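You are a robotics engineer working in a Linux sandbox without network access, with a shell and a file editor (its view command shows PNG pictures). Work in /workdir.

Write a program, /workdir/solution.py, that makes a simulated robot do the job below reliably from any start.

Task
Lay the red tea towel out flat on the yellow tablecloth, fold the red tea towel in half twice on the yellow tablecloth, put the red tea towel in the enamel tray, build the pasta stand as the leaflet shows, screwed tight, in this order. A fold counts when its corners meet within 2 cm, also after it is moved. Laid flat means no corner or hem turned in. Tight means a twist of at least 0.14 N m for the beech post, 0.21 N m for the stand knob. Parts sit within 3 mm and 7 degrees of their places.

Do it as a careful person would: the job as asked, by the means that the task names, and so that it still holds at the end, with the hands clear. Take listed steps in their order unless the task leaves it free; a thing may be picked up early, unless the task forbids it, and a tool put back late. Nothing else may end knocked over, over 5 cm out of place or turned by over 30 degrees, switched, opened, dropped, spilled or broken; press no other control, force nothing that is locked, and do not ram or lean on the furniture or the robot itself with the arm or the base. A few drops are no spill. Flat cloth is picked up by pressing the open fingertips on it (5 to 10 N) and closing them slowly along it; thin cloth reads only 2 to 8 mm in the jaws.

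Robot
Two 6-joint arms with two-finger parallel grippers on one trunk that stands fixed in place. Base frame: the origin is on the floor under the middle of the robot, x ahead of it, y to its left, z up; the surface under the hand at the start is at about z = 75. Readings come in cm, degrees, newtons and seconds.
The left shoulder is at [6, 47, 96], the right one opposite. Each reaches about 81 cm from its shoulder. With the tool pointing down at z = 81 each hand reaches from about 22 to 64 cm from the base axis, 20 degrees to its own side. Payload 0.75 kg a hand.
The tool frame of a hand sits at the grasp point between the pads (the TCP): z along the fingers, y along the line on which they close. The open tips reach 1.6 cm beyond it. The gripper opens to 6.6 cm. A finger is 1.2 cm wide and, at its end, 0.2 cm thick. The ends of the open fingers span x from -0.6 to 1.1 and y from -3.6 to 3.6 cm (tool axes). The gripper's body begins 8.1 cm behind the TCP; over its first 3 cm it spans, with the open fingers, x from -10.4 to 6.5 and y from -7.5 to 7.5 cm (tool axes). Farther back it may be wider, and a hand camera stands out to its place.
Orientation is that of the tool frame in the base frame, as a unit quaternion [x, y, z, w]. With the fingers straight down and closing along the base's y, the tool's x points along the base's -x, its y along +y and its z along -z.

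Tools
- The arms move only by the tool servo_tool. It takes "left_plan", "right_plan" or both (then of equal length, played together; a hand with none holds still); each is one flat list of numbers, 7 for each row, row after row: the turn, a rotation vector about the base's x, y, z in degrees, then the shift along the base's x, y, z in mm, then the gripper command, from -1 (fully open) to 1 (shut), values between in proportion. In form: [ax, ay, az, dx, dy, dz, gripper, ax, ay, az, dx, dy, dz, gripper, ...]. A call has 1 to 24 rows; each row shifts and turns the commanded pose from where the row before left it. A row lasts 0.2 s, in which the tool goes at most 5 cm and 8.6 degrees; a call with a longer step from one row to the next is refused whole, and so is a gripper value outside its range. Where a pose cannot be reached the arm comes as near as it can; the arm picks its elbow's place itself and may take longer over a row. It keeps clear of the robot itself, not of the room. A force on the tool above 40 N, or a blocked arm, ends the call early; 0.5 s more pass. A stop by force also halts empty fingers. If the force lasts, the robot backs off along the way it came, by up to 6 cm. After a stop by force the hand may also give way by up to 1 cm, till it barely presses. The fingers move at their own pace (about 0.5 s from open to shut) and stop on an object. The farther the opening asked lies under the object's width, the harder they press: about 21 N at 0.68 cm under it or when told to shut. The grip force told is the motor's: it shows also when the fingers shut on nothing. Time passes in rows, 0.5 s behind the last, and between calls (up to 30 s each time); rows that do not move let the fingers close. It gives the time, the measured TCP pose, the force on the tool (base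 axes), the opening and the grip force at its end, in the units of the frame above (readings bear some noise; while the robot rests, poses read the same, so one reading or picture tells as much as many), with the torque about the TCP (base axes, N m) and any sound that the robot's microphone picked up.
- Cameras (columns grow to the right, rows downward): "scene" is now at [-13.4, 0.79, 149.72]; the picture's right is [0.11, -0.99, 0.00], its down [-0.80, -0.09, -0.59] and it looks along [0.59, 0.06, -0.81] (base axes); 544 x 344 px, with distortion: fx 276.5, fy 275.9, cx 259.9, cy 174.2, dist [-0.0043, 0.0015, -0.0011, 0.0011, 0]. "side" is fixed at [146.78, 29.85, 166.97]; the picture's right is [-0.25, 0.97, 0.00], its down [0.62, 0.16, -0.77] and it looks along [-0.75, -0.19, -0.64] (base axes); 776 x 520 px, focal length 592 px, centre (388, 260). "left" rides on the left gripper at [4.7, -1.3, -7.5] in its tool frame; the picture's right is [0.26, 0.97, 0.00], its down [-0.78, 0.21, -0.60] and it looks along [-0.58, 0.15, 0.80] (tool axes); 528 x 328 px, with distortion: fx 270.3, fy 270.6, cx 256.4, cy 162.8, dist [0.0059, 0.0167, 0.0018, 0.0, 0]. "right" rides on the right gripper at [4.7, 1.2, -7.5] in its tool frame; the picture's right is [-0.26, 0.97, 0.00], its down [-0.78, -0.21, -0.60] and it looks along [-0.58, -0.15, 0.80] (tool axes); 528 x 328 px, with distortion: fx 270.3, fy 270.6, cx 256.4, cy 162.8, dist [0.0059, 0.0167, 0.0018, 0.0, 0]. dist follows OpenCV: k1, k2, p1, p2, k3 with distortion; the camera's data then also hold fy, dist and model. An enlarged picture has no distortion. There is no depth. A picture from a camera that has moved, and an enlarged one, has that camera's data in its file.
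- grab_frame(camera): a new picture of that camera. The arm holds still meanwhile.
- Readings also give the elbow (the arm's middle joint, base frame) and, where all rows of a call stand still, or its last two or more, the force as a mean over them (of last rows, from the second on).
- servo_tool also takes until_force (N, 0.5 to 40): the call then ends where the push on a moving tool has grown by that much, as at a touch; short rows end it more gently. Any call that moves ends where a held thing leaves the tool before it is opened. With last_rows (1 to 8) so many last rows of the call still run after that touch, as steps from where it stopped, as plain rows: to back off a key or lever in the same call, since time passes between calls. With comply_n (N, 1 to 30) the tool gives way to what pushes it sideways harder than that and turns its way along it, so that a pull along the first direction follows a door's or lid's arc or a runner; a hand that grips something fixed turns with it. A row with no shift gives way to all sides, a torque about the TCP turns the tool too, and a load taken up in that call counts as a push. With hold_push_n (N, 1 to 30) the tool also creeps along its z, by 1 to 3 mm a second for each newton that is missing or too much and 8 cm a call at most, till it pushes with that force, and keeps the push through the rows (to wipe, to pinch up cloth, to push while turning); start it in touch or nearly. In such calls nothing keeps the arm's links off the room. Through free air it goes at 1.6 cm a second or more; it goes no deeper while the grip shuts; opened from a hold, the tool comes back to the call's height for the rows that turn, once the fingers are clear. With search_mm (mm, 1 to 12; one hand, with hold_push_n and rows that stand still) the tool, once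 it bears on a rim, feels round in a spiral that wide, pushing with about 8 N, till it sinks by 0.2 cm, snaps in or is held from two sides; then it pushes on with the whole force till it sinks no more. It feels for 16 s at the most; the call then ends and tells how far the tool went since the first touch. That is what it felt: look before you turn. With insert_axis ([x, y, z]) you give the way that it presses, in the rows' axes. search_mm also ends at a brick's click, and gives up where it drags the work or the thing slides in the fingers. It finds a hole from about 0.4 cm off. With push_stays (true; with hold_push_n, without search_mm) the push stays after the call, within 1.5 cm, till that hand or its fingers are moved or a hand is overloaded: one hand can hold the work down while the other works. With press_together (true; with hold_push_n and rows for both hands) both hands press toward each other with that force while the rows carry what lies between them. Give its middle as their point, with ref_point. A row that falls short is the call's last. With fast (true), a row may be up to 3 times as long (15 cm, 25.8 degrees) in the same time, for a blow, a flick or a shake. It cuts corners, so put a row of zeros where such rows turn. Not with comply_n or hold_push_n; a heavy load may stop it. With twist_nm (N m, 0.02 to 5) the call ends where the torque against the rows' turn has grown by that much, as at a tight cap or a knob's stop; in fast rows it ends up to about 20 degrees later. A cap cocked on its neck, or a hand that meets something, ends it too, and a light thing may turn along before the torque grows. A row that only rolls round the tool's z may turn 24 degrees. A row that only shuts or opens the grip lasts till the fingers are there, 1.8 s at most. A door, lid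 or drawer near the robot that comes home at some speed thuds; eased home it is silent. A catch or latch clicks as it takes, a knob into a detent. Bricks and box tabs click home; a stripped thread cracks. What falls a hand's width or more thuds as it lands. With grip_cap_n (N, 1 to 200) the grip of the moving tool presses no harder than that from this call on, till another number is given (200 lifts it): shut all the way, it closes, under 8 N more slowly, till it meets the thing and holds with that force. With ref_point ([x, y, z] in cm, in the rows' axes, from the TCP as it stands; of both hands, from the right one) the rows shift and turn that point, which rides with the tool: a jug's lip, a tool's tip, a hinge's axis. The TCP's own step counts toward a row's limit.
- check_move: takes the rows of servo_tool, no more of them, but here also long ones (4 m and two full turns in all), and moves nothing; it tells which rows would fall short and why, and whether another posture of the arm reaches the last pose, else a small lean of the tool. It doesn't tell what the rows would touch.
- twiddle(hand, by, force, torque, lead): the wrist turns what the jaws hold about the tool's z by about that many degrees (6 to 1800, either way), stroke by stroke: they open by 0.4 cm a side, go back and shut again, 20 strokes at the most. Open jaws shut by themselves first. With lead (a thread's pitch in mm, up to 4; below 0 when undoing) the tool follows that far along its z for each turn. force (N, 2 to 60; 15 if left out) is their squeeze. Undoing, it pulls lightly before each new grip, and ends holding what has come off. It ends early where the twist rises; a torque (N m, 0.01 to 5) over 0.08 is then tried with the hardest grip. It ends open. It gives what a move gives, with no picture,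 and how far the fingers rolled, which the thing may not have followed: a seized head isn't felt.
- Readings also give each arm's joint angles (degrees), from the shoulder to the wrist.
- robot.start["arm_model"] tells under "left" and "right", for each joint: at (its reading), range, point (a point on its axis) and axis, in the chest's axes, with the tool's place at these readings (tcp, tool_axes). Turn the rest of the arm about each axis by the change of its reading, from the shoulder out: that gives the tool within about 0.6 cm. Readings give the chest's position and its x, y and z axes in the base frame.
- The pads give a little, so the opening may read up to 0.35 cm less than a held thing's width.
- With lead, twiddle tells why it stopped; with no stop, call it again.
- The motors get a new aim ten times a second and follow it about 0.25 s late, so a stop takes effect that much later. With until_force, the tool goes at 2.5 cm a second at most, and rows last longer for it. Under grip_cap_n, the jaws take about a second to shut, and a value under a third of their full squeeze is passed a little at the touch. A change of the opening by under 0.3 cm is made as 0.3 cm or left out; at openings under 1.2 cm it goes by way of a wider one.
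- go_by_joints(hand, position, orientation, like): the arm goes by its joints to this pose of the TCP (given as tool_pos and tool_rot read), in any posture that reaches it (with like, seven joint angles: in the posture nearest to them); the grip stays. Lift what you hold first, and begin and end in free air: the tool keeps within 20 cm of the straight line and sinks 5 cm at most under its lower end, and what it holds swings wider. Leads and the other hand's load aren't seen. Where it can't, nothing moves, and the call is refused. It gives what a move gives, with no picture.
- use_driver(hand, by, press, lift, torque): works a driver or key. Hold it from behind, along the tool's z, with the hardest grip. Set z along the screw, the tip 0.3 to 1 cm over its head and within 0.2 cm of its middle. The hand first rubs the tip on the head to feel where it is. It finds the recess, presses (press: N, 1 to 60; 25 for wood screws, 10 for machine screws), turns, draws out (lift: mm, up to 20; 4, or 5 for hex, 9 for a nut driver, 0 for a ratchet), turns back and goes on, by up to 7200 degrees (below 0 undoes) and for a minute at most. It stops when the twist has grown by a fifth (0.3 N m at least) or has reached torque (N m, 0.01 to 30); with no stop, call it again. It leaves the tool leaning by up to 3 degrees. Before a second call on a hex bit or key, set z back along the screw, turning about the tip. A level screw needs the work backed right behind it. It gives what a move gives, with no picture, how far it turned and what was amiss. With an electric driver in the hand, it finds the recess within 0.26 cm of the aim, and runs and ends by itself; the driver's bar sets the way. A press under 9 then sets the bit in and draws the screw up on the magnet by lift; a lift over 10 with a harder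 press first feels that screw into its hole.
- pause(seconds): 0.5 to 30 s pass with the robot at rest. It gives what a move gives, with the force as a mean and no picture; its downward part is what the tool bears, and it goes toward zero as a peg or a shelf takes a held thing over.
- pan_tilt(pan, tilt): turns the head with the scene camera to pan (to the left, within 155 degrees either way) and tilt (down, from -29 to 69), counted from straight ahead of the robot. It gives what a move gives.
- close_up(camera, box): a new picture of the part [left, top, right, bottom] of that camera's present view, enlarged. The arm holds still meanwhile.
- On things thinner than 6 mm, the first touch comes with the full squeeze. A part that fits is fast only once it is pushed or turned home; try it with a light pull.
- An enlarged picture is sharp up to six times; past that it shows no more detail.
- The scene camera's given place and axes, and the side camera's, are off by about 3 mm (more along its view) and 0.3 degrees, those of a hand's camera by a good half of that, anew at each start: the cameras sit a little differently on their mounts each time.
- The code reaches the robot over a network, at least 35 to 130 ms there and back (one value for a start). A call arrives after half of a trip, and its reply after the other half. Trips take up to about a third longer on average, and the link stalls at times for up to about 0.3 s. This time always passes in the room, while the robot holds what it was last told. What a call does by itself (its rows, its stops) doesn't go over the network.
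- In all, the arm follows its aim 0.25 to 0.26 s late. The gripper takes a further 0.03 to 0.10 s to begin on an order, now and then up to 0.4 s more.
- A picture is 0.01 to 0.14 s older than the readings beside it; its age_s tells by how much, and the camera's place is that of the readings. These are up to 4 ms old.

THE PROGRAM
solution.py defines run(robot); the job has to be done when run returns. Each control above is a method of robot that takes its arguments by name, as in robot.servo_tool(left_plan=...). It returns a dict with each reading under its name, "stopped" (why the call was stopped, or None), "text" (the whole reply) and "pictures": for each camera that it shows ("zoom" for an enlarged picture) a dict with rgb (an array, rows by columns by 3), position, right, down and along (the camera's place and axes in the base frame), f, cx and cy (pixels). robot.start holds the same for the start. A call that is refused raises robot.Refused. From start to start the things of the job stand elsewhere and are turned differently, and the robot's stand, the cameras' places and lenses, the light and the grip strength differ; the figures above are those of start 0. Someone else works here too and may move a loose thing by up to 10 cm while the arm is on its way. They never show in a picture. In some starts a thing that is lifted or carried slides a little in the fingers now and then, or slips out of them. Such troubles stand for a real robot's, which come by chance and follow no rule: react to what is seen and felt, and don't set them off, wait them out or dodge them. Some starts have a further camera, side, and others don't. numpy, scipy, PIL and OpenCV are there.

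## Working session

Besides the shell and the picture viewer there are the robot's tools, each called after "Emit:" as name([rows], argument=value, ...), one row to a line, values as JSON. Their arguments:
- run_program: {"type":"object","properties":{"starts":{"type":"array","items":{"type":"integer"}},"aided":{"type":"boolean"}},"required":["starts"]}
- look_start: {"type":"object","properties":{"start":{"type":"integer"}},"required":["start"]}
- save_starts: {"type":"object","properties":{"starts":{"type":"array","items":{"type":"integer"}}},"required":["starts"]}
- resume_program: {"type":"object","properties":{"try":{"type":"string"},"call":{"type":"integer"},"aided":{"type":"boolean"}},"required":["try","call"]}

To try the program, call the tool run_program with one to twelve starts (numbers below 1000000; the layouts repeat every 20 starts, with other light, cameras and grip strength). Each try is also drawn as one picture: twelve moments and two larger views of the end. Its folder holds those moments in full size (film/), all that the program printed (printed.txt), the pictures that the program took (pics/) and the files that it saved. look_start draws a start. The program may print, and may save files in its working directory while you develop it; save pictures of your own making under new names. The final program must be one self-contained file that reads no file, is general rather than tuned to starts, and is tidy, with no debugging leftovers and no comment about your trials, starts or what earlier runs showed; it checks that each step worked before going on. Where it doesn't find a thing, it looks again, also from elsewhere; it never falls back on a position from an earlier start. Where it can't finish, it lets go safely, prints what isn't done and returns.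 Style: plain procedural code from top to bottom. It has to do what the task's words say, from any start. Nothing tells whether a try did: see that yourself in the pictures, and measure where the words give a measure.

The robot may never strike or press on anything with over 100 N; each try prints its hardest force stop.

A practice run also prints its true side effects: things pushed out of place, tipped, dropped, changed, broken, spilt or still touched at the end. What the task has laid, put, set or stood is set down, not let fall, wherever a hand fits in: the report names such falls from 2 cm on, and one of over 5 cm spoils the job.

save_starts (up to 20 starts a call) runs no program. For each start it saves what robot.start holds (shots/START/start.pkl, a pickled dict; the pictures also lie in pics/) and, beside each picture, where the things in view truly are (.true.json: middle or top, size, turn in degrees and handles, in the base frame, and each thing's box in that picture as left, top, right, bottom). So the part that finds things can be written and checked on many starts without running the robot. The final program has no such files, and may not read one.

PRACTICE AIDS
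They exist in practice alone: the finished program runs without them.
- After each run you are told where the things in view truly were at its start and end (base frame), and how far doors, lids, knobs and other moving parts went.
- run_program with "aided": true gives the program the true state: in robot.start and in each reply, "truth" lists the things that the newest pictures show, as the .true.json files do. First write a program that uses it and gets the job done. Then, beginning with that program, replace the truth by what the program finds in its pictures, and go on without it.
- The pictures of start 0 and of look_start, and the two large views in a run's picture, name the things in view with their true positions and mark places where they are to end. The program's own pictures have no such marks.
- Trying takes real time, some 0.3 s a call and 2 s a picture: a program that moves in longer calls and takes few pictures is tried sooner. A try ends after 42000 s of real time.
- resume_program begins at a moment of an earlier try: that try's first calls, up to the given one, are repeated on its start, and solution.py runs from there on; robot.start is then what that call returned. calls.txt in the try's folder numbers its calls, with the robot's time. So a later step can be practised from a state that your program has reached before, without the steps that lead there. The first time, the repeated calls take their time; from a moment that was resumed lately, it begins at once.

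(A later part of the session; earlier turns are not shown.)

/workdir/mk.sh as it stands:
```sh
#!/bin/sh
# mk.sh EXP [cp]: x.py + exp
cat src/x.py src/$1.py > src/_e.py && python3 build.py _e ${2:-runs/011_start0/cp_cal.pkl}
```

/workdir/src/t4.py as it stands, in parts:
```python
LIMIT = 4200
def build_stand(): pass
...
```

```bash
cd /workdir && grep -n "^[A-Z_, ]* = " src/parts.py src/stand.py | cut -c1-110; sed -i 's/SLANT/LEAD_YAW/g' src/towel.py; ./mk.sh t4; for d in 0 5 -5; do python3 tmp/d4.py 1 $d | grep -E "lay_in|take_st|True|shift"; done; python3 tmp/vv.py 3 620 148_start125:0265_scene 148_start125:0311_scene 148_start125:0320_scene; grep -h "\] tray" runs/148_start125/log.txt | head -1
```

```text
src/parts.py:10:FACE = 2.95  # from the middle of the hub to its faces
src/parts.py:12:SHAPES = dict(
src/parts.py:19:LYING = ("post", "rod")
src/parts.py:20:BEYOND = dict(post=stack((-4, -0.3, 1.1, (0, 0)), (20.3, 24, 1.1, (0, 0))),  # where the sides
src/parts.py:22:SPOTS = dict(  # points on each part whose colour tells it from other things
src/parts.py:26:CLEAR = dict(foot=0.62, hub=0.55, washer=0.72, knob=0.68, post=0.66, rod=0.72)  # the share of
src/parts.py:27:USUAL = dict(foot=0.9, hub=0.9, washer=1.7, knob=0.9, post=2.7, rod=2.1)  # height of the orig
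src/parts.py:203:HEAD = 8, 50  # pan and tilt from which the scene camera sees the whole work area
src/parts.py:221:VIEWS = dict(right=((3, 0, 0, 0, 25), (3, 2, 95, 0, 25), (3, 10, 50, 30, 30), (0, -6, -35, 10
src/stand.py:5:WIDTH = dict(foot=0.8, post=2.2, hub=2 * FACE, washer=2.6, knob=3.0, rod=1.0)  # between the fi
src/stand.py:6:BOARD = 0.9  # the height of the board on which the kit is laid out
src/stand.py:182:ENTRY = dict(post=3.4, hub=24.35, washer=25.9, knob=25.9)  # the height over the table at whi
src/stand.py:183:SEAT = dict(post=2.2, hub=22.2, washer=24.4, knob=24.8)  # and the height at which it ends
src/stand.py:184:TIGHT = dict(post=0.14, knob=0.21)  # N m
src/stand.py:185:THREAD = 0.55  # how much higher a threaded part stands before it is turned
src/stand.py:186:HOLES = SEAT["hub"] + 1.1
src/stand.py:187:ROD, SOCKET, DROOP = 7.25, 1.63, 1.7  # half the length of a rod, how deep it goes into the h
src/stand.py:188:SLANT = 43  # how far the fingers lean that hold a rod
src/stand.py:362:    R = rot(wrap(outward("right", place) - outward("right", pose("right")[0])) * UP) @ pose("
src/stand.py:452:        R = turn_onto(pose("left")[1][:, 2], -UP) @ pose("left")[1]
src/stand.py:516:    R = turn_onto(held_pose("right")[1][:, 2], axis) @ pose("right")[1]
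src/stand.py:575:    R = tool(bearing(inward), SLANT)
call 52
True
True
True
take_stack left 7 maxstep 1.0 lo [-85.  63.  79.  48.  96. -65.] hi [-78.  64.  81.  54. 100. -63.] [30.6 77.3 74.4]
take_stack left 23 maxstep 5.0 lo [-78.  -5.  81.  41.  57. -78.] hi [-68.  63. 118.  54.  96. -55.] [30.6 70.3 99.4]
lay_in_tray left 32 maxstep 4.0 lo [-68.  -7.  90.  10.  36. -55.] hi [ -7.  15. 117.  43.  75.  36.] [61.8 51.4 99.4]
lay_in_tray left 16 maxstep 5.0 lo [-21.  15.  90.  10.  19.  -9.] hi [ -7.  18. 111.  44.  37.  36.] [55.7 59.8 87.1]
lay_in_tray left 13 maxstep 5.0 lo [-36.  18. 111.  44.  18. -66.] hi [-21.  29. 117.  87.  21.  -9.] [49.5 68.1 77.7]
shift left 6 maxstep 2.0 lo [-40.  20. 117.  77.  21. -66.] hi [-36.  29. 122.  87.  24. -58.] [46.4 68.1 81.6]
True True
True
True
True
take_stack left 7 maxstep 1.0 lo [-90.  63.  78.  58.  90. -60.] hi [-82.  65.  81.  64.  95. -60.] [31.  82.3 74.4]
take_stack left 23 maxstep 4.0 lo [-82.  -2.  81.  55.  56. -90.] hi [-75.  63. 119.  65.  90. -60.] [31.  75.3 99.4]
lay_in_tray left 32 maxstep 7.0 lo [-75.  -7.  99. -13.  17. -64.] hi [ -8.  12. 123.  58.  68.  60.] [61.8 56.4 99.4]
lay_in_tray left 16 maxstep 40.0 lo [-23.  12.  99. -18.   2. -88.] hi [ -8.  18. 117. 126.  20.  65.] [55.7 64.8 87.3]
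lay_in_tray left 13 maxstep 5.0 lo [ -39.   18.  117.  126.    5. -111.] hi [-23.  31. 121. 137.  24. -88.] [49.5 73.1 78.3]
shift left 6 maxstep 2.0 lo [ -42.   22.  120.  130.   24. -111.] hi [ -39.   31.  128.  136.   24. -107.] [45.9 72.1 81.5]
True True
True
True
True
take_stack left 7 maxstep 1.0 lo [-78.  63.  80.  38. 101. -71.] hi [-71.  64.  81.  45. 103. -67.] [30.9 72.3 74.4]
take_stack left 23 maxstep 5.0 lo [-71.  -4.  80.  30.  62. -69.] hi [-56.  64. 116.  45. 101. -47.] [30.9 65.3 99.4]
lay_in_tray left 32 maxstep 3.0 lo [-56.  -5.  75.  21.  58. -47.] hi [ -6.  22. 111.  33.  84.  26.] [61.8 46.4 99.4]
lay_in_tray left 16 maxstep 2.0 lo [-18.  21.  75.  21.  40.  -2.] hi [ -6.  23. 101.  35.  59.  26.] [55.7 54.8 86.8]
lay_in_tray left 13 maxstep 3.0 lo [-33.  22. 101.  35.  34. -33.] hi [-18.  31. 109.  50.  40.  -2.] [49.5 63.1 77.3]
shift left 6 maxstep 2.0 lo [-36.  23. 109.  45.  34. -33.] hi [-33.  31. 111.  50.  39. -29.] [47.3 64.2 81.6]
True True
[96#49 121] tray (array([40.66, 49.34, 75.  ]), np.float64(3.990917682647705))
```

View /workdir/tmp/m.png

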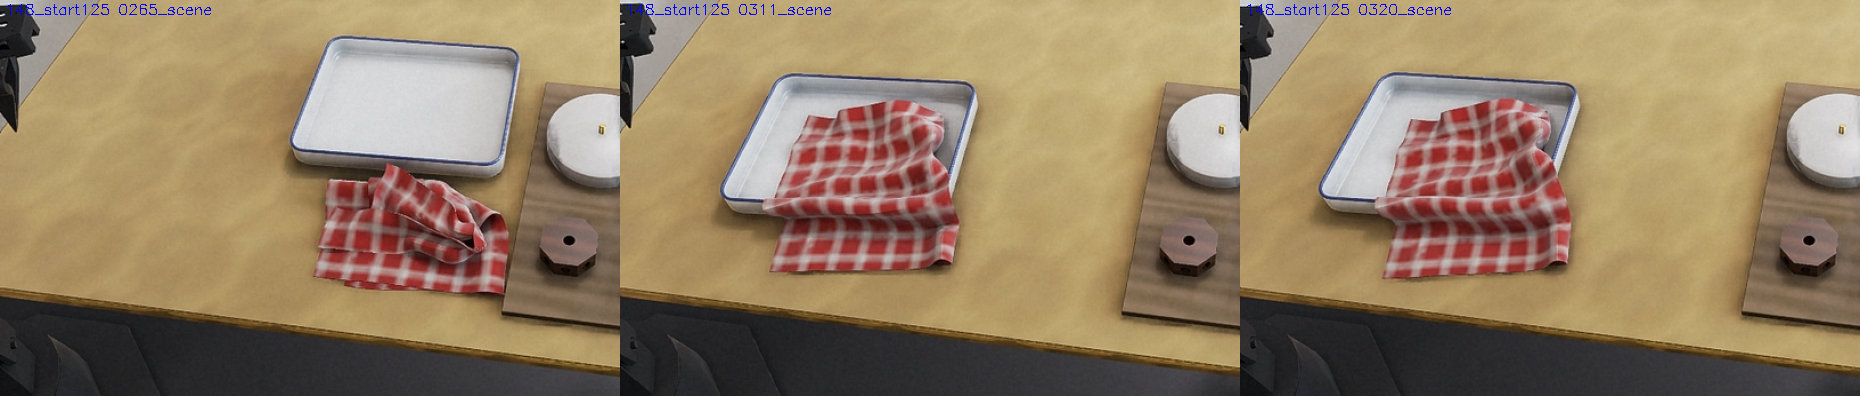

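```bash
cd /workdir && sed -i 's/^LIMIT = 4200/LIMIT = 2700/' src/t4.py && ./mk.sh t4
```

```text
call 52
```

Emit:
run_program(starts=[130,131,132,133,134,135,136,137,139,160,161,162], aided=true)

```text
start 130: the program crashed; ended at 5 s after 5 calls; force stops 0; side effects: none; picture: runs/150_start130/film.png
truly, at the start (base frame, cm): red tea towel middle [44.8, 18.8, 75.9], its own corners [[28.4, 26.0, 75.1], [26.4, 12.9, 75.1], [62.0, 13.3, 75.1], [59.8, 27.6, 75.1]], 52% lying open; yellow tablecloth top [58.6, 11.1, 75.0], turned -90.0 degrees; towel tray top [41.8, 47.4, 75.4], turned -86.0 degrees; marble foot middle [50.1, -1.9, 77.6], turned -90.0 degrees; walnut hub middle [34.6, 0.1, 77.0], turned -90.0 degrees; brass washer middle [49.1, -17.9, 76.9], turned -90.0 degrees; drying rod middle [36.1, -7.4, 77.1], turned -90.0 degrees; drying rod middle [36.1, -11.2, 77.1], turned -90.0 degrees; drying rod middle [36.1, -15.0, 77.1], turned -90.0 degrees; drying rod middle [36.1, -18.8, 77.1], turned -90.0 degrees; drying rod middle [36.1, -22.6, 77.1], turned -90.0 degrees; drying rod middle [36.1, -26.4, 77.1], turned -90.0 degrees; drying rod middle [36.1, -30.2, 77.1], turned -90.0 degrees; drying rod middle [36.1, -34.0, 77.1], turned -90.0 degrees; beech post middle [55.6, -22.8, 77.7], turned 0.0 degrees; stand knob middle [49.1, -25.9, 77.4], turned -90.0 degrees
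truly, at the end (base frame, cm): red tea towel middle [44.8, 18.8, 75.9], its own corners [[28.4, 26.0, 75.1], [26.4, 12.9, 75.1], [62.0, 13.3, 75.1], [59.8, 27.6, 75.1]], 52% lying open; yellow tablecloth top [58.6, 11.1, 75.0], turned -90.0 degrees; towel tray top [41.8, 47.4, 75.4], turned -86.0 degrees; marble foot middle [50.1, -1.9, 77.6], turned -90.0 degrees; walnut hub middle [34.6, 0.1, 77.0], turned -90.0 degrees; brass washer middle [49.1, -17.9, 76.9], turned -90.0 degrees; drying rod middle [36.1, -7.4, 77.1], turned -90.0 degrees; drying rod middle [36.1, -11.2, 77.1], turned -90.0 degrees; drying rod middle [36.1, -15.0, 77.1], turned -90.0 degrees; drying rod middle [36.1, -18.8, 77.1], turned -90.0 degrees; drying rod middle [36.1, -22.6, 77.1], turned -90.0 degrees; drying rod middle [36.1, -26.4, 77.1], turned -90.0 degrees; drying rod middle [36.1, -30.2, 77.1], turned -90.0 degrees; drying rod middle [36.1, -34.0, 77.1], turned -90.0 degrees; beech post middle [55.6, -22.8, 77.7], turned 0.0 degrees; stand knob middle [49.1, -25.9, 77.4], turned -90.0 degrees
Traceback (most recent call last):
  File "solution.py", line 2604, in run
    step()
    ~~~~^^
  File "solution.py", line 2579, in get_ready
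    survey()
    ~~~~~~^^
  File "solution.py", line 989, in survey
    for k, found in enumerate(search(views, kind, 8 if kind == "rod" else 1)):
                              ~~~~~~^^^^^^^^^^^^^^^^^^^^^^^^^^^^^^^^^^^^^^^^
  File "solution.py", line 893, in search
    hopes = sorted((c for pic in pics for c in candidates(pic, kind, count + len(taken) + 4)), key=lambda c: -c[2])
  File "solution.py", line 893, in <genexpr>
    hopes = sorted((c for pic in pics for c in candidates(pic, kind, count + len(taken) + 4)), key=lambda c: -c[2])
                                               ~~~~~~~~~~^^^^^^^^^^^^^^^^^^^^^^^^^^^^^^^^^^^
  File "solution.py", line 854, in candidates
    if len(found) < count and not any(overlap(kind, (p, R), f) for f in found) and right_colour(pic, kind, p, R):
                                  ~~~^^^^^^^^^^^^^^^^^^^^^^^^^^^^^^^^^^^^^^^^^
  File "solution.py", line 854, in <genexpr>
    if len(found) < count and not any(overlap(kind, (p, R), f) for f in found) and right_colour(pic, kind, p, R):
                                      ~~~~~~~^^^^^^^^^^^^^^^^^
TypeError: overlap() missing 1 required positional argument: 'fold'

start 131: the program crashed; ended at 5 s after 5 calls; force stops 0; side effects: none; picture: runs/150_start131/film.png
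truly, at the start (base frame, cm): red tea towel middle [43.0, 24.6, 76.1], its own corners [[25.3, 29.0, 75.1], [26.4, 16.0, 75.1], [60.8, 22.0, 75.1], [56.5, 35.7, 75.1]], 48% lying open; yellow tablecloth top [58.6, 16.1, 75.0], turned -90.0 degrees; towel tray top [41.4, 50.8, 75.4], turned -88.0 degrees; marble foot middle [50.1, 3.1, 77.6], turned -90.0 degrees; walnut hub middle [32.1, 5.6, 77.0], turned 169.0 degrees; brass washer middle [49.1, -12.9, 76.9], turned -90.0 degrees; drying rod middle [36.1, -2.4, 77.1], turned -90.0 degrees; drying rod middle [36.1, -6.2, 77.1], turned -90.0 degrees; drying rod middle [36.1, -10.0, 77.1], turned -90.0 degrees; drying rod middle [36.1, -13.8, 77.1], turned -90.0 degrees; drying rod middle [36.1, -17.6, 77.1], turned -90.0 degrees; drying rod middle [36.1, -21.4, 77.1], turned -90.0 degrees; drying rod middle [36.1, -25.2, 77.1], turned -90.0 degrees; drying rod middle [36.1, -29.0, 77.1], turned -90.0 degrees; beech post middle [55.6, -17.8, 77.7], turned 0.0 degrees; stand knob middle [49.1, -20.9, 77.4], turned -90.0 degrees
truly, at the end (base frame, cm): red tea towel middle [43.0, 24.6, 76.1], its own corners [[25.3, 29.0, 75.1], [26.4, 16.0, 75.1], [60.8, 22.0, 75.1], [56.5, 35.7, 75.1]], 48% lying open; yellow tablecloth top [58.6, 16.1, 75.0], turned -90.0 degrees; towel tray top [41.4, 50.8, 75.4], turned -88.0 degrees; marble foot middle [50.1, 3.1, 77.6], turned -90.0 degrees; walnut hub middle [32.1, 5.6, 77.0], turned 169.0 degrees; brass washer middle [49.1, -12.9, 76.9], turned -90.0 degrees; drying rod middle [36.1, -2.4, 77.1], turned -90.0 degrees; drying rod middle [36.1, -6.2, 77.1], turned -90.0 degrees; drying rod middle [36.1, -10.0, 77.1], turned -90.0 degrees; drying rod middle [36.1,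 -13.8, 77.1], turned -90.0 degrees; drying rod middle [36.1, -17.6, 77.1], turned -90.0 degrees; drying rod middle [36.1, -21.4, 77.1], turned -90.0 degrees; drying rod middle [36.1, -25.2, 77.1], turned -90.0 degrees; drying rod middle [36.1, -29.0, 77.1], turned -90.0 degrees; beech post middle [55.6, -17.8, 77.7], turned 0.0 degrees; stand knob middle [49.1, -20.9, 77.4], turned -90.0 degrees
Traceback (most recent call last):
  File "solution.py", line 2604, in run
    step()
    ~~~~^^
  File "solution.py", line 2579, in get_ready
    survey()
    ~~~~~~^^
  File "solution.py", line 989, in survey
    for k, found in enumerate(search(views, kind, 8 if kind == "rod" else 1)):
                              ~~~~~~^^^^^^^^^^^^^^^^^^^^^^^^^^^^^^^^^^^^^^^^
  File "solution.py", line 893, in search
    hopes = sorted((c for pic in pics for c in candidates(pic, kind, count + len(taken) + 4)), key=lambda c: -c[2])
  File "solution.py", line 893, in <genexpr>
    hopes = sorted((c for pic in pics for c in candidates(pic, kind, count + len(taken) + 4)), key=lambda c: -c[2])
                                               ~~~~~~~~~~^^^^^^^^^^^^^^^^^^^^^^^^^^^^^^^^^^^
  File "solution.py", line 854, in candidates
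    if len(found) < count and not any(overlap(kind, (p, R), f) for f in found) and right_colour(pic, kind, p, R):
                                  ~~~^^^^^^^^^^^^^^^^^^^^^^^^^^^^^^^^^^^^^^^^^
  File "solution.py", line 854, in <genexpr>
    if len(found) < count and not any(overlap(kind, (p, R), f) for f in found) and right_colour(pic, kind, p, R):
                                      ~~~~~~~^^^^^^^^^^^^^^^^^
TypeError: overlap() missing 1 required positional argument: 'fold'

start 132: the program crashed; ended at 5 s after 5 calls; force stops 0; side effects: none; picture: runs/150_start132/film.png
truly, at the start (base frame, cm): red tea towel middle [41.4, 25.3, 75.9], its own corners [[23.9, 29.8, 75.1], [24.5, 16.4, 75.1], [59.3, 22.5, 75.1], [54.8, 36.4, 75.1]], 51% lying open; yellow tablecloth top [58.6, 16.1, 75.0], turned -90.0 degrees; towel tray top [39.7, 45.4, 75.4], turned -90.0 degrees; marble foot middle [50.1, 3.1, 77.6], turned -90.0 degrees; walnut hub middle [34.6, 5.1, 77.0], turned -90.0 degrees; brass washer middle [49.1, -12.9, 76.9], turned -90.0 degrees; drying rod middle [36.1, -2.4, 77.1], turned -90.0 degrees; drying rod middle [36.1, -6.2, 77.1], turned -90.0 degrees; drying rod middle [36.1, -10.0, 77.1], turned -90.0 degrees; drying rod middle [36.1, -13.8, 77.1], turned -90.0 degrees; drying rod middle [36.1, -17.6, 77.1], turned -90.0 degrees; drying rod middle [36.1, -21.4, 77.1], turned -90.0 degrees; drying rod middle [36.1, -25.2, 77.1], turned -90.0 degrees; drying rod middle [36.1, -29.0, 77.1], turned -90.0 degrees; beech post middle [55.6, -17.8, 77.7], turned 0.0 degrees; stand knob middle [49.1, -20.9, 77.4], turned -90.0 degrees
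truly, at the end (base frame, cm): red tea towel middle [41.4, 25.3, 75.9], its own corners [[23.9, 29.8, 75.1], [24.5, 16.4, 75.1], [59.3, 22.5, 75.1], [54.8, 36.4, 75.1]], 51% lying open; yellow tablecloth top [58.6, 16.1, 75.0], turned -90.0 degrees; towel tray top [39.7, 45.4, 75.4], turned -90.0 degrees; marble foot middle [50.1, 3.1, 77.6], turned -90.0 degrees; walnut hub middle [34.6, 5.1, 77.0], turned -90.0 degrees; brass washer middle [49.1, -12.9, 76.9], turned -90.0 degrees; drying rod middle [36.1, -2.4, 77.1], turned -90.0 degrees; drying rod middle [36.1, -6.2, 77.1], turned -90.0 degrees; drying rod middle [36.1, -10.0, 77.1], turned -90.0 degrees; drying rod middle [36.1, -13.8, 77.1], turned -90.0 degrees; drying rod middle [36.1, -17.6, 77.1], turned -90.0 degrees; drying rod middle [36.1, -21.4, 77.1], turned -90.0 degrees; drying rod middle [36.1, -25.2, 77.1], turned -90.0 degrees; drying rod middle [36.1, -29.0, 77.1], turned -90.0 degrees; beech post middle [55.6, -17.8, 77.7], turned 0.0 degrees; stand knob middle [49.1, -20.9, 77.4], turned -90.0 degrees
Traceback (most recent call last):
  File "solution.py", line 2604, in run
    step()
    ~~~~^^
  File "solution.py", line 2579, in get_ready
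    survey()
    ~~~~~~^^
  File "solution.py", line 989, in survey
    for k, found in enumerate(search(views, kind, 8 if kind == "rod" else 1)):
                              ~~~~~~^^^^^^^^^^^^^^^^^^^^^^^^^^^^^^^^^^^^^^^^
  File "solution.py", line 893, in search
    hopes = sorted((c for pic in pics for c in candidates(pic, kind, count + len(taken) + 4)), key=lambda c: -c[2])
  File "solution.py", line 893, in <genexpr>
    hopes = sorted((c for pic in pics for c in candidates(pic, kind, count + len(taken) + 4)), key=lambda c: -c[2])
                                               ~~~~~~~~~~^^^^^^^^^^^^^^^^^^^^^^^^^^^^^^^^^^^
  File "solution.py", line 854, in candidates
    if len(found) < count and not any(overlap(kind, (p, R), f) for f in found) and right_colour(pic, kind, p, R):
                                  ~~~^^^^^^^^^^^^^^^^^^^^^^^^^^^^^^^^^^^^^^^^^
  File "solution.py", line 854, in <genexpr>
    if len(found) < count and not any(overlap(kind, (p, R), f) for f in found) and right_colour(pic, kind, p, R):
                                      ~~~~~~~^^^^^^^^^^^^^^^^^
TypeError: overlap() missing 1 required positional argument: 'fold'

start 133: the program crashed; ended at 5 s after 5 calls; force stops 0; side effects: none; picture: runs/150_start133/film.png
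truly, at the start (base frame, cm): red tea towel middle [41.7, 27.0, 76.1], its own corners [[24.7, 33.5, 75.1], [24.1, 20.6, 75.1], [59.2, 22.1, 75.1], [56.5, 36.4, 75.1]], 49% lying open; yellow tablecloth top [58.6, 16.1, 75.0], turned -90.0 degrees; towel tray top [40.6, 49.4, 75.4], turned -82.0 degrees; marble foot middle [50.1, 3.1, 77.6], turned -90.0 degrees; walnut hub middle [34.6, 5.1, 77.0], turned -90.0 degrees; brass washer middle [49.1, -12.9, 76.9], turned -90.0 degrees; drying rod middle [36.1, -2.4, 77.1], turned -90.0 degrees; drying rod middle [36.1, -6.2, 77.1], turned -90.0 degrees; drying rod middle [36.1, -10.0, 77.1], turned -90.0 degrees; drying rod middle [36.1, -13.8, 77.1], turned -90.0 degrees; drying rod middle [36.1, -17.6, 77.1], turned -90.0 degrees; drying rod middle [36.1, -21.4, 77.1], turned -90.0 degrees; drying rod middle [36.1, -25.2, 77.1], turned -90.0 degrees; drying rod middle [36.1, -29.0, 77.1], turned -90.0 degrees; beech post middle [55.6, -17.8, 77.7], turned 0.0 degrees; stand knob middle [49.1, -20.9, 77.4], turned -90.0 degrees
truly, at the end (base frame, cm): red tea towel middle [41.7, 27.0, 76.1], its own corners [[24.7, 33.5, 75.1], [24.1, 20.6, 75.1], [59.2, 22.1, 75.1], [56.5, 36.4, 75.1]], 49% lying open; yellow tablecloth top [58.6, 16.1, 75.0], turned -90.0 degrees; towel tray top [40.6, 49.4, 75.4], turned -82.0 degrees; marble foot middle [50.1, 3.1, 77.6], turned -90.0 degrees; walnut hub middle [34.6, 5.1, 77.0], turned -90.0 degrees; brass washer middle [49.1, -12.9, 76.9], turned -90.0 degrees; drying rod middle [36.1, -2.4, 77.1], turned -90.0 degrees; drying rod middle [36.1, -6.2, 77.1], turned -90.0 degrees; drying rod middle [36.1, -10.0, 77.1], turned -90.0 degrees; drying rod middle [36.1,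 -13.8, 77.1], turned -90.0 degrees; drying rod middle [36.1, -17.6, 77.1], turned -90.0 degrees; drying rod middle [36.1, -21.4, 77.1], turned -90.0 degrees; drying rod middle [36.1, -25.2, 77.1], turned -90.0 degrees; drying rod middle [36.1, -29.0, 77.1], turned -90.0 degrees; beech post middle [55.6, -17.8, 77.7], turned 0.0 degrees; stand knob middle [49.1, -20.9, 77.4], turned -90.0 degrees
Traceback (most recent call last):
  File "solution.py", line 2604, in run
    step()
    ~~~~^^
  File "solution.py", line 2579, in get_ready
    survey()
    ~~~~~~^^
  File "solution.py", line 989, in survey
    for k, found in enumerate(search(views, kind, 8 if kind == "rod" else 1)):
                              ~~~~~~^^^^^^^^^^^^^^^^^^^^^^^^^^^^^^^^^^^^^^^^
  File "solution.py", line 893, in search
    hopes = sorted((c for pic in pics for c in candidates(pic, kind, count + len(taken) + 4)), key=lambda c: -c[2])
  File "solution.py", line 893, in <genexpr>
    hopes = sorted((c for pic in pics for c in candidates(pic, kind, count + len(taken) + 4)), key=lambda c: -c[2])
                                               ~~~~~~~~~~^^^^^^^^^^^^^^^^^^^^^^^^^^^^^^^^^^^
  File "solution.py", line 854, in candidates
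    if len(found) < count and not any(overlap(kind, (p, R), f) for f in found) and right_colour(pic, kind, p, R):
                                  ~~~^^^^^^^^^^^^^^^^^^^^^^^^^^^^^^^^^^^^^^^^^
  File "solution.py", line 854, in <genexpr>
    if len(found) < count and not any(overlap(kind, (p, R), f) for f in found) and right_colour(pic, kind, p, R):
                                      ~~~~~~~^^^^^^^^^^^^^^^^^
TypeError: overlap() missing 1 required positional argument: 'fold'

start 134: the program crashed; ended at 5 s after 5 calls; force stops 0; side effects: none; picture: runs/150_start134/film.png
truly, at the start (base frame, cm): red tea towel middle [43.2, 25.0, 76.0], its own corners [[26.9, 33.0, 75.1], [24.8, 19.8, 75.1], [60.1, 18.1, 75.1], [58.8, 32.9, 75.1]], 51% lying open; yellow tablecloth top [58.6, 16.1, 75.0], turned -90.0 degrees; towel tray top [36.7, 45.5, 75.4], turned -89.0 degrees; marble foot middle [50.1, 3.1, 77.6], turned -90.0 degrees; walnut hub middle [34.6, 5.1, 77.0], turned -90.0 degrees; brass washer middle [49.1, -12.9, 76.9], turned -90.0 degrees; drying rod middle [36.1, -2.4, 77.1], turned -90.0 degrees; drying rod middle [36.1, -6.2, 77.1], turned -90.0 degrees; drying rod middle [36.1, -10.0, 77.1], turned -90.0 degrees; drying rod middle [36.1, -13.8, 77.1], turned -90.0 degrees; drying rod middle [36.1, -17.6, 77.1], turned -90.0 degrees; drying rod middle [36.1, -21.4, 77.1], turned -90.0 degrees; drying rod middle [36.1, -25.2, 77.1], turned -90.0 degrees; drying rod middle [36.1, -29.0, 77.1], turned -90.0 degrees; beech post middle [55.6, -17.8, 77.7], turned 0.0 degrees; stand knob middle [49.1, -20.9, 77.4], turned -90.0 degrees
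truly, at the end (base frame, cm): red tea towel middle [43.2, 25.0, 76.0], its own corners [[26.9, 33.0, 75.1], [24.8, 19.8, 75.1], [60.1, 18.1, 75.1], [58.8, 32.9, 75.1]], 51% lying open; yellow tablecloth top [58.6, 16.1, 75.0], turned -90.0 degrees; towel tray top [36.7, 45.5, 75.4], turned -89.0 degrees; marble foot middle [50.1, 3.1, 77.6], turned -90.0 degrees; walnut hub middle [34.6, 5.1, 77.0], turned -90.0 degrees; brass washer middle [49.1, -12.9, 76.9], turned -90.0 degrees; drying rod middle [36.1, -2.4, 77.1], turned -90.0 degrees; drying rod middle [36.1, -6.2, 77.1], turned -90.0 degrees; drying rod middle [36.1, -10.0, 77.1], turned -90.0 degrees; drying rod middle [36.1, -13.8, 77.1], turned -90.0 degrees; drying rod middle [36.1, -17.6, 77.1], turned -90.0 degrees; drying rod middle [36.1, -21.4, 77.1], turned -90.0 degrees; drying rod middle [36.1, -25.2, 77.1], turned -90.0 degrees; drying rod middle [36.1, -29.0, 77.1], turned -90.0 degrees; beech post middle [55.6, -17.8, 77.7], turned 0.0 degrees; stand knob middle [49.1, -20.9, 77.4], turned -90.0 degrees
Traceback (most recent call last):
  File "solution.py", line 2604, in run
    step()
    ~~~~^^
  File "solution.py", line 2579, in get_ready
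    survey()
    ~~~~~~^^
  File "solution.py", line 989, in survey
    for k, found in enumerate(search(views, kind, 8 if kind == "rod" else 1)):
                              ~~~~~~^^^^^^^^^^^^^^^^^^^^^^^^^^^^^^^^^^^^^^^^
  File "solution.py", line 893, in search
    hopes = sorted((c for pic in pics for c in candidates(pic, kind, count + len(taken) + 4)), key=lambda c: -c[2])
  File "solution.py", line 893, in <genexpr>
    hopes = sorted((c for pic in pics for c in candidates(pic, kind, count + len(taken) + 4)), key=lambda c: -c[2])
                                               ~~~~~~~~~~^^^^^^^^^^^^^^^^^^^^^^^^^^^^^^^^^^^
  File "solution.py", line 854, in candidates
    if len(found) < count and not any(overlap(kind, (p, R), f) for f in found) and right_colour(pic, kind, p, R):
                                  ~~~^^^^^^^^^^^^^^^^^^^^^^^^^^^^^^^^^^^^^^^^^
  File "solution.py", line 854, in <genexpr>
    if len(found) < count and not any(overlap(kind, (p, R), f) for f in found) and right_colour(pic, kind, p, R):
                                      ~~~~~~~^^^^^^^^^^^^^^^^^
TypeError: overlap() missing 1 required positional argument: 'fold'

start 135: the program crashed; ended at 5 s after 5 calls; force stops 0; side effects: none; picture: runs/150_start135/film.png
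truly, at the start (base frame, cm): red tea towel middle [42.2, 25.4, 75.9], its own corners [[24.9, 30.6, 75.1], [24.9, 17.2, 75.1], [59.9, 22.0, 75.1], [56.0, 35.9, 75.1]], 51% lying open; yellow tablecloth top [58.6, 16.1, 75.0], turned -90.0 degrees; towel tray top [37.7, 53.9, 75.4], turned -94.0 degrees; marble foot middle [50.1, 3.1, 77.6], turned -90.0 degrees; walnut hub middle [34.6, 5.1, 77.0], turned -90.0 degrees; brass washer middle [49.1, -12.9, 76.9], turned -90.0 degrees; drying rod middle [36.1, -2.4, 77.1], turned -90.0 degrees; drying rod middle [36.1, -6.2, 77.1], turned -90.0 degrees; drying rod middle [36.1, -10.0, 77.1], turned -90.0 degrees; drying rod middle [36.1, -13.8, 77.1], turned -90.0 degrees; drying rod middle [36.1, -17.6, 77.1], turned -90.0 degrees; drying rod middle [36.1, -21.4, 77.1], turned -90.0 degrees; drying rod middle [36.1, -25.2, 77.1], turned -90.0 degrees; drying rod middle [36.1, -29.0, 77.1], turned -90.0 degrees; beech post middle [55.6, -17.8, 77.7], turned 0.0 degrees; stand knob middle [49.1, -20.9, 77.4], turned -90.0 degrees
truly, at the end (base frame, cm): red tea towel middle [42.2, 25.4, 75.9], its own corners [[24.9, 30.6, 75.1], [24.9, 17.2, 75.1], [59.9, 22.0, 75.1], [56.0, 35.9, 75.1]], 51% lying open; yellow tablecloth top [58.6, 16.1, 75.0], turned -90.0 degrees; towel tray top [37.7, 53.9, 75.4], turned -94.0 degrees; marble foot middle [50.1, 3.1, 77.6], turned -90.0 degrees; walnut hub middle [34.6, 5.1, 77.0], turned -90.0 degrees; brass washer middle [49.1, -12.9, 76.9], turned -90.0 degrees; drying rod middle [36.1, -2.4, 77.1], turned -90.0 degrees; drying rod middle [36.1, -6.2, 77.1], turned -90.0 degrees; drying rod middle [36.1, -10.0, 77.1], turned -90.0 degrees; drying rod middle [36.1,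 -13.8, 77.1], turned -90.0 degrees; drying rod middle [36.1, -17.6, 77.1], turned -90.0 degrees; drying rod middle [36.1, -21.4, 77.1], turned -90.0 degrees; drying rod middle [36.1, -25.2, 77.1], turned -90.0 degrees; drying rod middle [36.1, -29.0, 77.1], turned -90.0 degrees; beech post middle [55.6, -17.8, 77.7], turned 0.0 degrees; stand knob middle [49.1, -20.9, 77.4], turned -90.0 degrees
Traceback (most recent call last):
  File "solution.py", line 2604, in run
    step()
    ~~~~^^
  File "solution.py", line 2579, in get_ready
    survey()
    ~~~~~~^^
  File "solution.py", line 989, in survey
    for k, found in enumerate(search(views, kind, 8 if kind == "rod" else 1)):
                              ~~~~~~^^^^^^^^^^^^^^^^^^^^^^^^^^^^^^^^^^^^^^^^
  File "solution.py", line 893, in search
    hopes = sorted((c for pic in pics for c in candidates(pic, kind, count + len(taken) + 4)), key=lambda c: -c[2])
  File "solution.py", line 893, in <genexpr>
    hopes = sorted((c for pic in pics for c in candidates(pic, kind, count + len(taken) + 4)), key=lambda c: -c[2])
                                               ~~~~~~~~~~^^^^^^^^^^^^^^^^^^^^^^^^^^^^^^^^^^^
  File "solution.py", line 854, in candidates
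    if len(found) < count and not any(overlap(kind, (p, R), f) for f in found) and right_colour(pic, kind, p, R):
                                  ~~~^^^^^^^^^^^^^^^^^^^^^^^^^^^^^^^^^^^^^^^^^
  File "solution.py", line 854, in <genexpr>
    if len(found) < count and not any(overlap(kind, (p, R), f) for f in found) and right_colour(pic, kind, p, R):
                                      ~~~~~~~^^^^^^^^^^^^^^^^^
TypeError: overlap() missing 1 required positional argument: 'fold'

start 136: the program crashed; ended at 5 s after 5 calls; force stops 0; side effects: none; picture: runs/150_start136/film.png
truly, at the start (base frame, cm): red tea towel middle [42.5, 25.7, 76.1], its own corners [[25.9, 33.3, 75.1], [24.6, 20.5, 75.1], [59.5, 19.3, 75.1], [58.1, 34.0, 75.1]], 48% lying open; yellow tablecloth top [58.6, 16.1, 75.0], turned -90.0 degrees; towel tray top [38.9, 52.1, 75.4], turned -83.0 degrees; marble foot middle [50.1, 3.1, 77.6], turned -90.0 degrees; walnut hub middle [34.6, 5.1, 77.0], turned -90.0 degrees; brass washer middle [49.1, -12.9, 76.9], turned -90.0 degrees; drying rod middle [36.1, -2.4, 77.1], turned -90.0 degrees; drying rod middle [36.1, -6.2, 77.1], turned -90.0 degrees; drying rod middle [36.1, -10.0, 77.1], turned -90.0 degrees; drying rod middle [36.1, -13.8, 77.1], turned -90.0 degrees; drying rod middle [36.1, -17.6, 77.1], turned -90.0 degrees; drying rod middle [36.1, -21.4, 77.1], turned -90.0 degrees; drying rod middle [36.1, -25.2, 77.1], turned -90.0 degrees; drying rod middle [36.1, -29.0, 77.1], turned -90.0 degrees; beech post middle [55.6, -17.8, 77.7], turned 0.0 degrees; stand knob middle [49.1, -20.9, 77.4], turned -90.0 degrees
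truly, at the end (base frame, cm): red tea towel middle [42.5, 25.7, 76.1], its own corners [[25.9, 33.3, 75.1], [24.6, 20.5, 75.1], [59.5, 19.3, 75.1], [58.1, 34.0, 75.1]], 48% lying open; yellow tablecloth top [58.6, 16.1, 75.0], turned -90.0 degrees; towel tray top [38.9, 52.1, 75.4], turned -83.0 degrees; marble foot middle [50.1, 3.1, 77.6], turned -90.0 degrees; walnut hub middle [34.6, 5.1, 77.0], turned -90.0 degrees; brass washer middle [49.1, -12.9, 76.9], turned -90.0 degrees; drying rod middle [36.1, -2.4, 77.1], turned -90.0 degrees; drying rod middle [36.1, -6.2, 77.1], turned -90.0 degrees; drying rod middle [36.1, -10.0, 77.1], turned -90.0 degrees; drying rod middle [36.1, -13.8, 77.1], turned -90.0 degrees; drying rod middle [36.1, -17.6, 77.1], turned -90.0 degrees; drying rod middle [36.1, -21.4, 77.1], turned -90.0 degrees; drying rod middle [36.1, -25.2, 77.1], turned -90.0 degrees; drying rod middle [36.1, -29.0, 77.1], turned -90.0 degrees; beech post middle [55.6, -17.8, 77.7], turned 0.0 degrees; stand knob middle [49.1, -20.9, 77.4], turned -90.0 degrees
Traceback (most recent call last):
  File "solution.py", line 2604, in run
    step()
    ~~~~^^
  File "solution.py", line 2579, in get_ready
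    survey()
    ~~~~~~^^
  File "solution.py", line 989, in survey
    for k, found in enumerate(search(views, kind, 8 if kind == "rod" else 1)):
                              ~~~~~~^^^^^^^^^^^^^^^^^^^^^^^^^^^^^^^^^^^^^^^^
  File "solution.py", line 893, in search
    hopes = sorted((c for pic in pics for c in candidates(pic, kind, count + len(taken) + 4)), key=lambda c: -c[2])
  File "solution.py", line 893, in <genexpr>
    hopes = sorted((c for pic in pics for c in candidates(pic, kind, count + len(taken) + 4)), key=lambda c: -c[2])
                                               ~~~~~~~~~~^^^^^^^^^^^^^^^^^^^^^^^^^^^^^^^^^^^
  File "solution.py", line 854, in candidates
    if len(found) < count and not any(overlap(kind, (p, R), f) for f in found) and right_colour(pic, kind, p, R):
                                  ~~~^^^^^^^^^^^^^^^^^^^^^^^^^^^^^^^^^^^^^^^^^
  File "solution.py", line 854, in <genexpr>
    if len(found) < count and not any(overlap(kind, (p, R), f) for f in found) and right_colour(pic, kind, p, R):
                                      ~~~~~~~^^^^^^^^^^^^^^^^^
TypeError: overlap() missing 1 required positional argument: 'fold'

start 137: the program crashed; ended at 5 s after 5 calls; force stops 0; side effects: none; picture: runs/150_start137/film.png
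truly, at the start (base frame, cm): red tea towel middle [39.3, 22.4, 76.1], its own corners [[22.5, 29.3, 75.1], [21.6, 16.4, 75.1], [56.5, 17.0, 75.1], [54.3, 31.4, 75.1]], 48% lying open; yellow tablecloth top [58.6, 11.1, 75.0], turned -90.0 degrees; towel tray top [41.0, 42.7, 75.4], turned -98.0 degrees; marble foot middle [50.1, -1.9, 77.6], turned -90.0 degrees; walnut hub middle [34.6, 0.1, 77.0], turned -90.0 degrees; brass washer middle [49.1, -17.9, 76.9], turned -90.0 degrees; drying rod middle [36.1, -7.4, 77.1], turned -90.0 degrees; drying rod middle [36.1, -11.2, 77.1], turned -90.0 degrees; drying rod middle [36.1, -15.0, 77.1], turned -90.0 degrees; drying rod middle [36.1, -18.8, 77.1], turned -90.0 degrees; drying rod middle [36.1, -22.6, 77.1], turned -90.0 degrees; drying rod middle [36.1, -26.4, 77.1], turned -90.0 degrees; drying rod middle [36.1, -30.2, 77.1], turned -90.0 degrees; drying rod middle [36.1, -34.0, 77.1], turned -90.0 degrees; beech post middle [55.6, -22.8, 77.7], turned 0.0 degrees; stand knob middle [49.1, -25.9, 77.4], turned -90.0 degrees
truly, at the end (base frame, cm): red tea towel middle [39.3, 22.4, 76.1], its own corners [[22.5, 29.3, 75.1], [21.6, 16.4, 75.1], [56.5, 17.0, 75.1], [54.3, 31.4, 75.1]], 48% lying open; yellow tablecloth top [58.6, 11.1, 75.0], turned -90.0 degrees; towel tray top [41.0, 42.7, 75.4], turned -98.0 degrees; marble foot middle [50.1, -1.9, 77.6], turned -90.0 degrees; walnut hub middle [34.6, 0.1, 77.0], turned -90.0 degrees; brass washer middle [49.1, -17.9, 76.9], turned -90.0 degrees; drying rod middle [36.1, -7.4, 77.1], turned -90.0 degrees; drying rod middle [36.1, -11.2, 77.1], turned -90.0 degrees; drying rod middle [36.1, -15.0, 77.1], turned -90.0 degrees; drying rod middle [36.1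, -18.8, 77.1], turned -90.0 degrees; drying rod middle [36.1, -22.6, 77.1], turned -90.0 degrees; drying rod middle [36.1, -26.4, 77.1], turned -90.0 degrees; drying rod middle [36.1, -30.2, 77.1], turned -90.0 degrees; drying rod middle [36.1, -34.0, 77.1], turned -90.0 degrees; beech post middle [55.6, -22.8, 77.7], turned 0.0 degrees; stand knob middle [49.1, -25.9, 77.4], turned -90.0 degrees
Traceback (most recent call last):
  File "solution.py", line 2604, in run
    step()
    ~~~~^^
  File "solution.py", line 2579, in get_ready
    survey()
    ~~~~~~^^
  File "solution.py", line 989, in survey
    for k, found in enumerate(search(views, kind, 8 if kind == "rod" else 1)):
                              ~~~~~~^^^^^^^^^^^^^^^^^^^^^^^^^^^^^^^^^^^^^^^^
  File "solution.py", line 893, in search
    hopes = sorted((c for pic in pics for c in candidates(pic, kind, count + len(taken) + 4)), key=lambda c: -c[2])
  File "solution.py", line 893, in <genexpr>
    hopes = sorted((c for pic in pics for c in candidates(pic, kind, count + len(taken) + 4)), key=lambda c: -c[2])
                                               ~~~~~~~~~~^^^^^^^^^^^^^^^^^^^^^^^^^^^^^^^^^^^
  File "solution.py", line 854, in candidates
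    if len(found) < count and not any(overlap(kind, (p, R), f) for f in found) and right_colour(pic, kind, p, R):
                                  ~~~^^^^^^^^^^^^^^^^^^^^^^^^^^^^^^^^^^^^^^^^^
  File "solution.py", line 854, in <genexpr>
    if len(found) < count and not any(overlap(kind, (p, R), f) for f in found) and right_colour(pic, kind, p, R):
                                      ~~~~~~~^^^^^^^^^^^^^^^^^
TypeError: overlap() missing 1 required positional argument: 'fold'

start 139: the program crashed; ended at 5 s after 5 calls; force stops 0; side effects: none; picture: runs/150_start139/film.png
truly, at the start (base frame, cm): red tea towel middle [48.0, 27.8, 75.9], its own corners [[31.6, 34.6, 75.1], [30.0, 21.4, 75.1], [65.4, 22.4, 75.1], [63.0, 36.9, 75.1]], 52% lying open; yellow tablecloth top [58.6, 16.1, 75.0], turned -90.0 degrees; towel tray top [38.4, 53.4, 75.4], turned -83.0 degrees; marble foot middle [50.1, 3.1, 77.6], turned -90.0 degrees; walnut hub middle [34.6, 5.1, 77.0], turned -90.0 degrees; brass washer middle [49.1, -12.9, 76.9], turned -90.0 degrees; drying rod middle [36.1, -2.4, 77.1], turned -90.0 degrees; drying rod middle [36.1, -6.2, 77.1], turned -90.0 degrees; drying rod middle [36.1, -10.0, 77.1], turned -90.0 degrees; drying rod middle [36.1, -13.8, 77.1], turned -90.0 degrees; drying rod middle [36.1, -17.6, 77.1], turned -90.0 degrees; drying rod middle [36.1, -21.4, 77.1], turned -90.0 degrees; drying rod middle [36.1, -25.2, 77.1], turned -90.0 degrees; drying rod middle [36.1, -29.0, 77.1], turned -90.0 degrees; beech post middle [55.6, -17.8, 77.7], turned 0.0 degrees; stand knob middle [49.1, -20.9, 77.4], turned -90.0 degrees
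truly, at the end (base frame, cm): red tea towel middle [48.0, 27.8, 75.9], its own corners [[31.6, 34.6, 75.1], [30.0, 21.4, 75.1], [65.4, 22.4, 75.1], [63.0, 36.9, 75.1]], 52% lying open; yellow tablecloth top [58.6, 16.1, 75.0], turned -90.0 degrees; towel tray top [38.4, 53.4, 75.4], turned -83.0 degrees; marble foot middle [50.1, 3.1, 77.6], turned -90.0 degrees; walnut hub middle [34.6, 5.1, 77.0], turned -90.0 degrees; brass washer middle [49.1, -12.9, 76.9], turned -90.0 degrees; drying rod middle [36.1, -2.4, 77.1], turned -90.0 degrees; drying rod middle [36.1, -6.2, 77.1], turned -90.0 degrees; drying rod middle [36.1, -10.0, 77.1], turned -90.0 degrees; drying rod middle [36.1, -13.8, 77.1], turned -90.0 degrees; drying rod middle [36.1, -17.6, 77.1], turned -90.0 degrees; drying rod middle [36.1, -21.4, 77.1], turned -90.0 degrees; drying rod middle [36.1, -25.2, 77.1], turned -90.0 degrees; drying rod middle [36.1, -29.0, 77.1], turned -90.0 degrees; beech post middle [55.6, -17.8, 77.7], turned 0.0 degrees; stand knob middle [49.1, -20.9, 77.4], turned -90.0 degrees
Traceback (most recent call last):
  File "solution.py", line 2604, in run
    step()
    ~~~~^^
  File "solution.py", line 2579, in get_ready
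    survey()
    ~~~~~~^^
  File "solution.py", line 989, in survey
    for k, found in enumerate(search(views, kind, 8 if kind == "rod" else 1)):
                              ~~~~~~^^^^^^^^^^^^^^^^^^^^^^^^^^^^^^^^^^^^^^^^
  File "solution.py", line 893, in search
    hopes = sorted((c for pic in pics for c in candidates(pic, kind, count + len(taken) + 4)), key=lambda c: -c[2])
  File "solution.py", line 893, in <genexpr>
    hopes = sorted((c for pic in pics for c in candidates(pic, kind, count + len(taken) + 4)), key=lambda c: -c[2])
                                               ~~~~~~~~~~^^^^^^^^^^^^^^^^^^^^^^^^^^^^^^^^^^^
  File "solution.py", line 854, in candidates
    if len(found) < count and not any(overlap(kind, (p, R), f) for f in found) and right_colour(pic, kind, p, R):
                                  ~~~^^^^^^^^^^^^^^^^^^^^^^^^^^^^^^^^^^^^^^^^^
  File "solution.py", line 854, in <genexpr>
    if len(found) < count and not any(overlap(kind, (p, R), f) for f in found) and right_colour(pic, kind, p, R):
                                      ~~~~~~~^^^^^^^^^^^^^^^^^
TypeError: overlap() missing 1 required positional argument: 'fold'

start 160: the program crashed; ended at 5 s after 5 calls; force stops 0; side effects: none; picture: runs/150_start160/film.png
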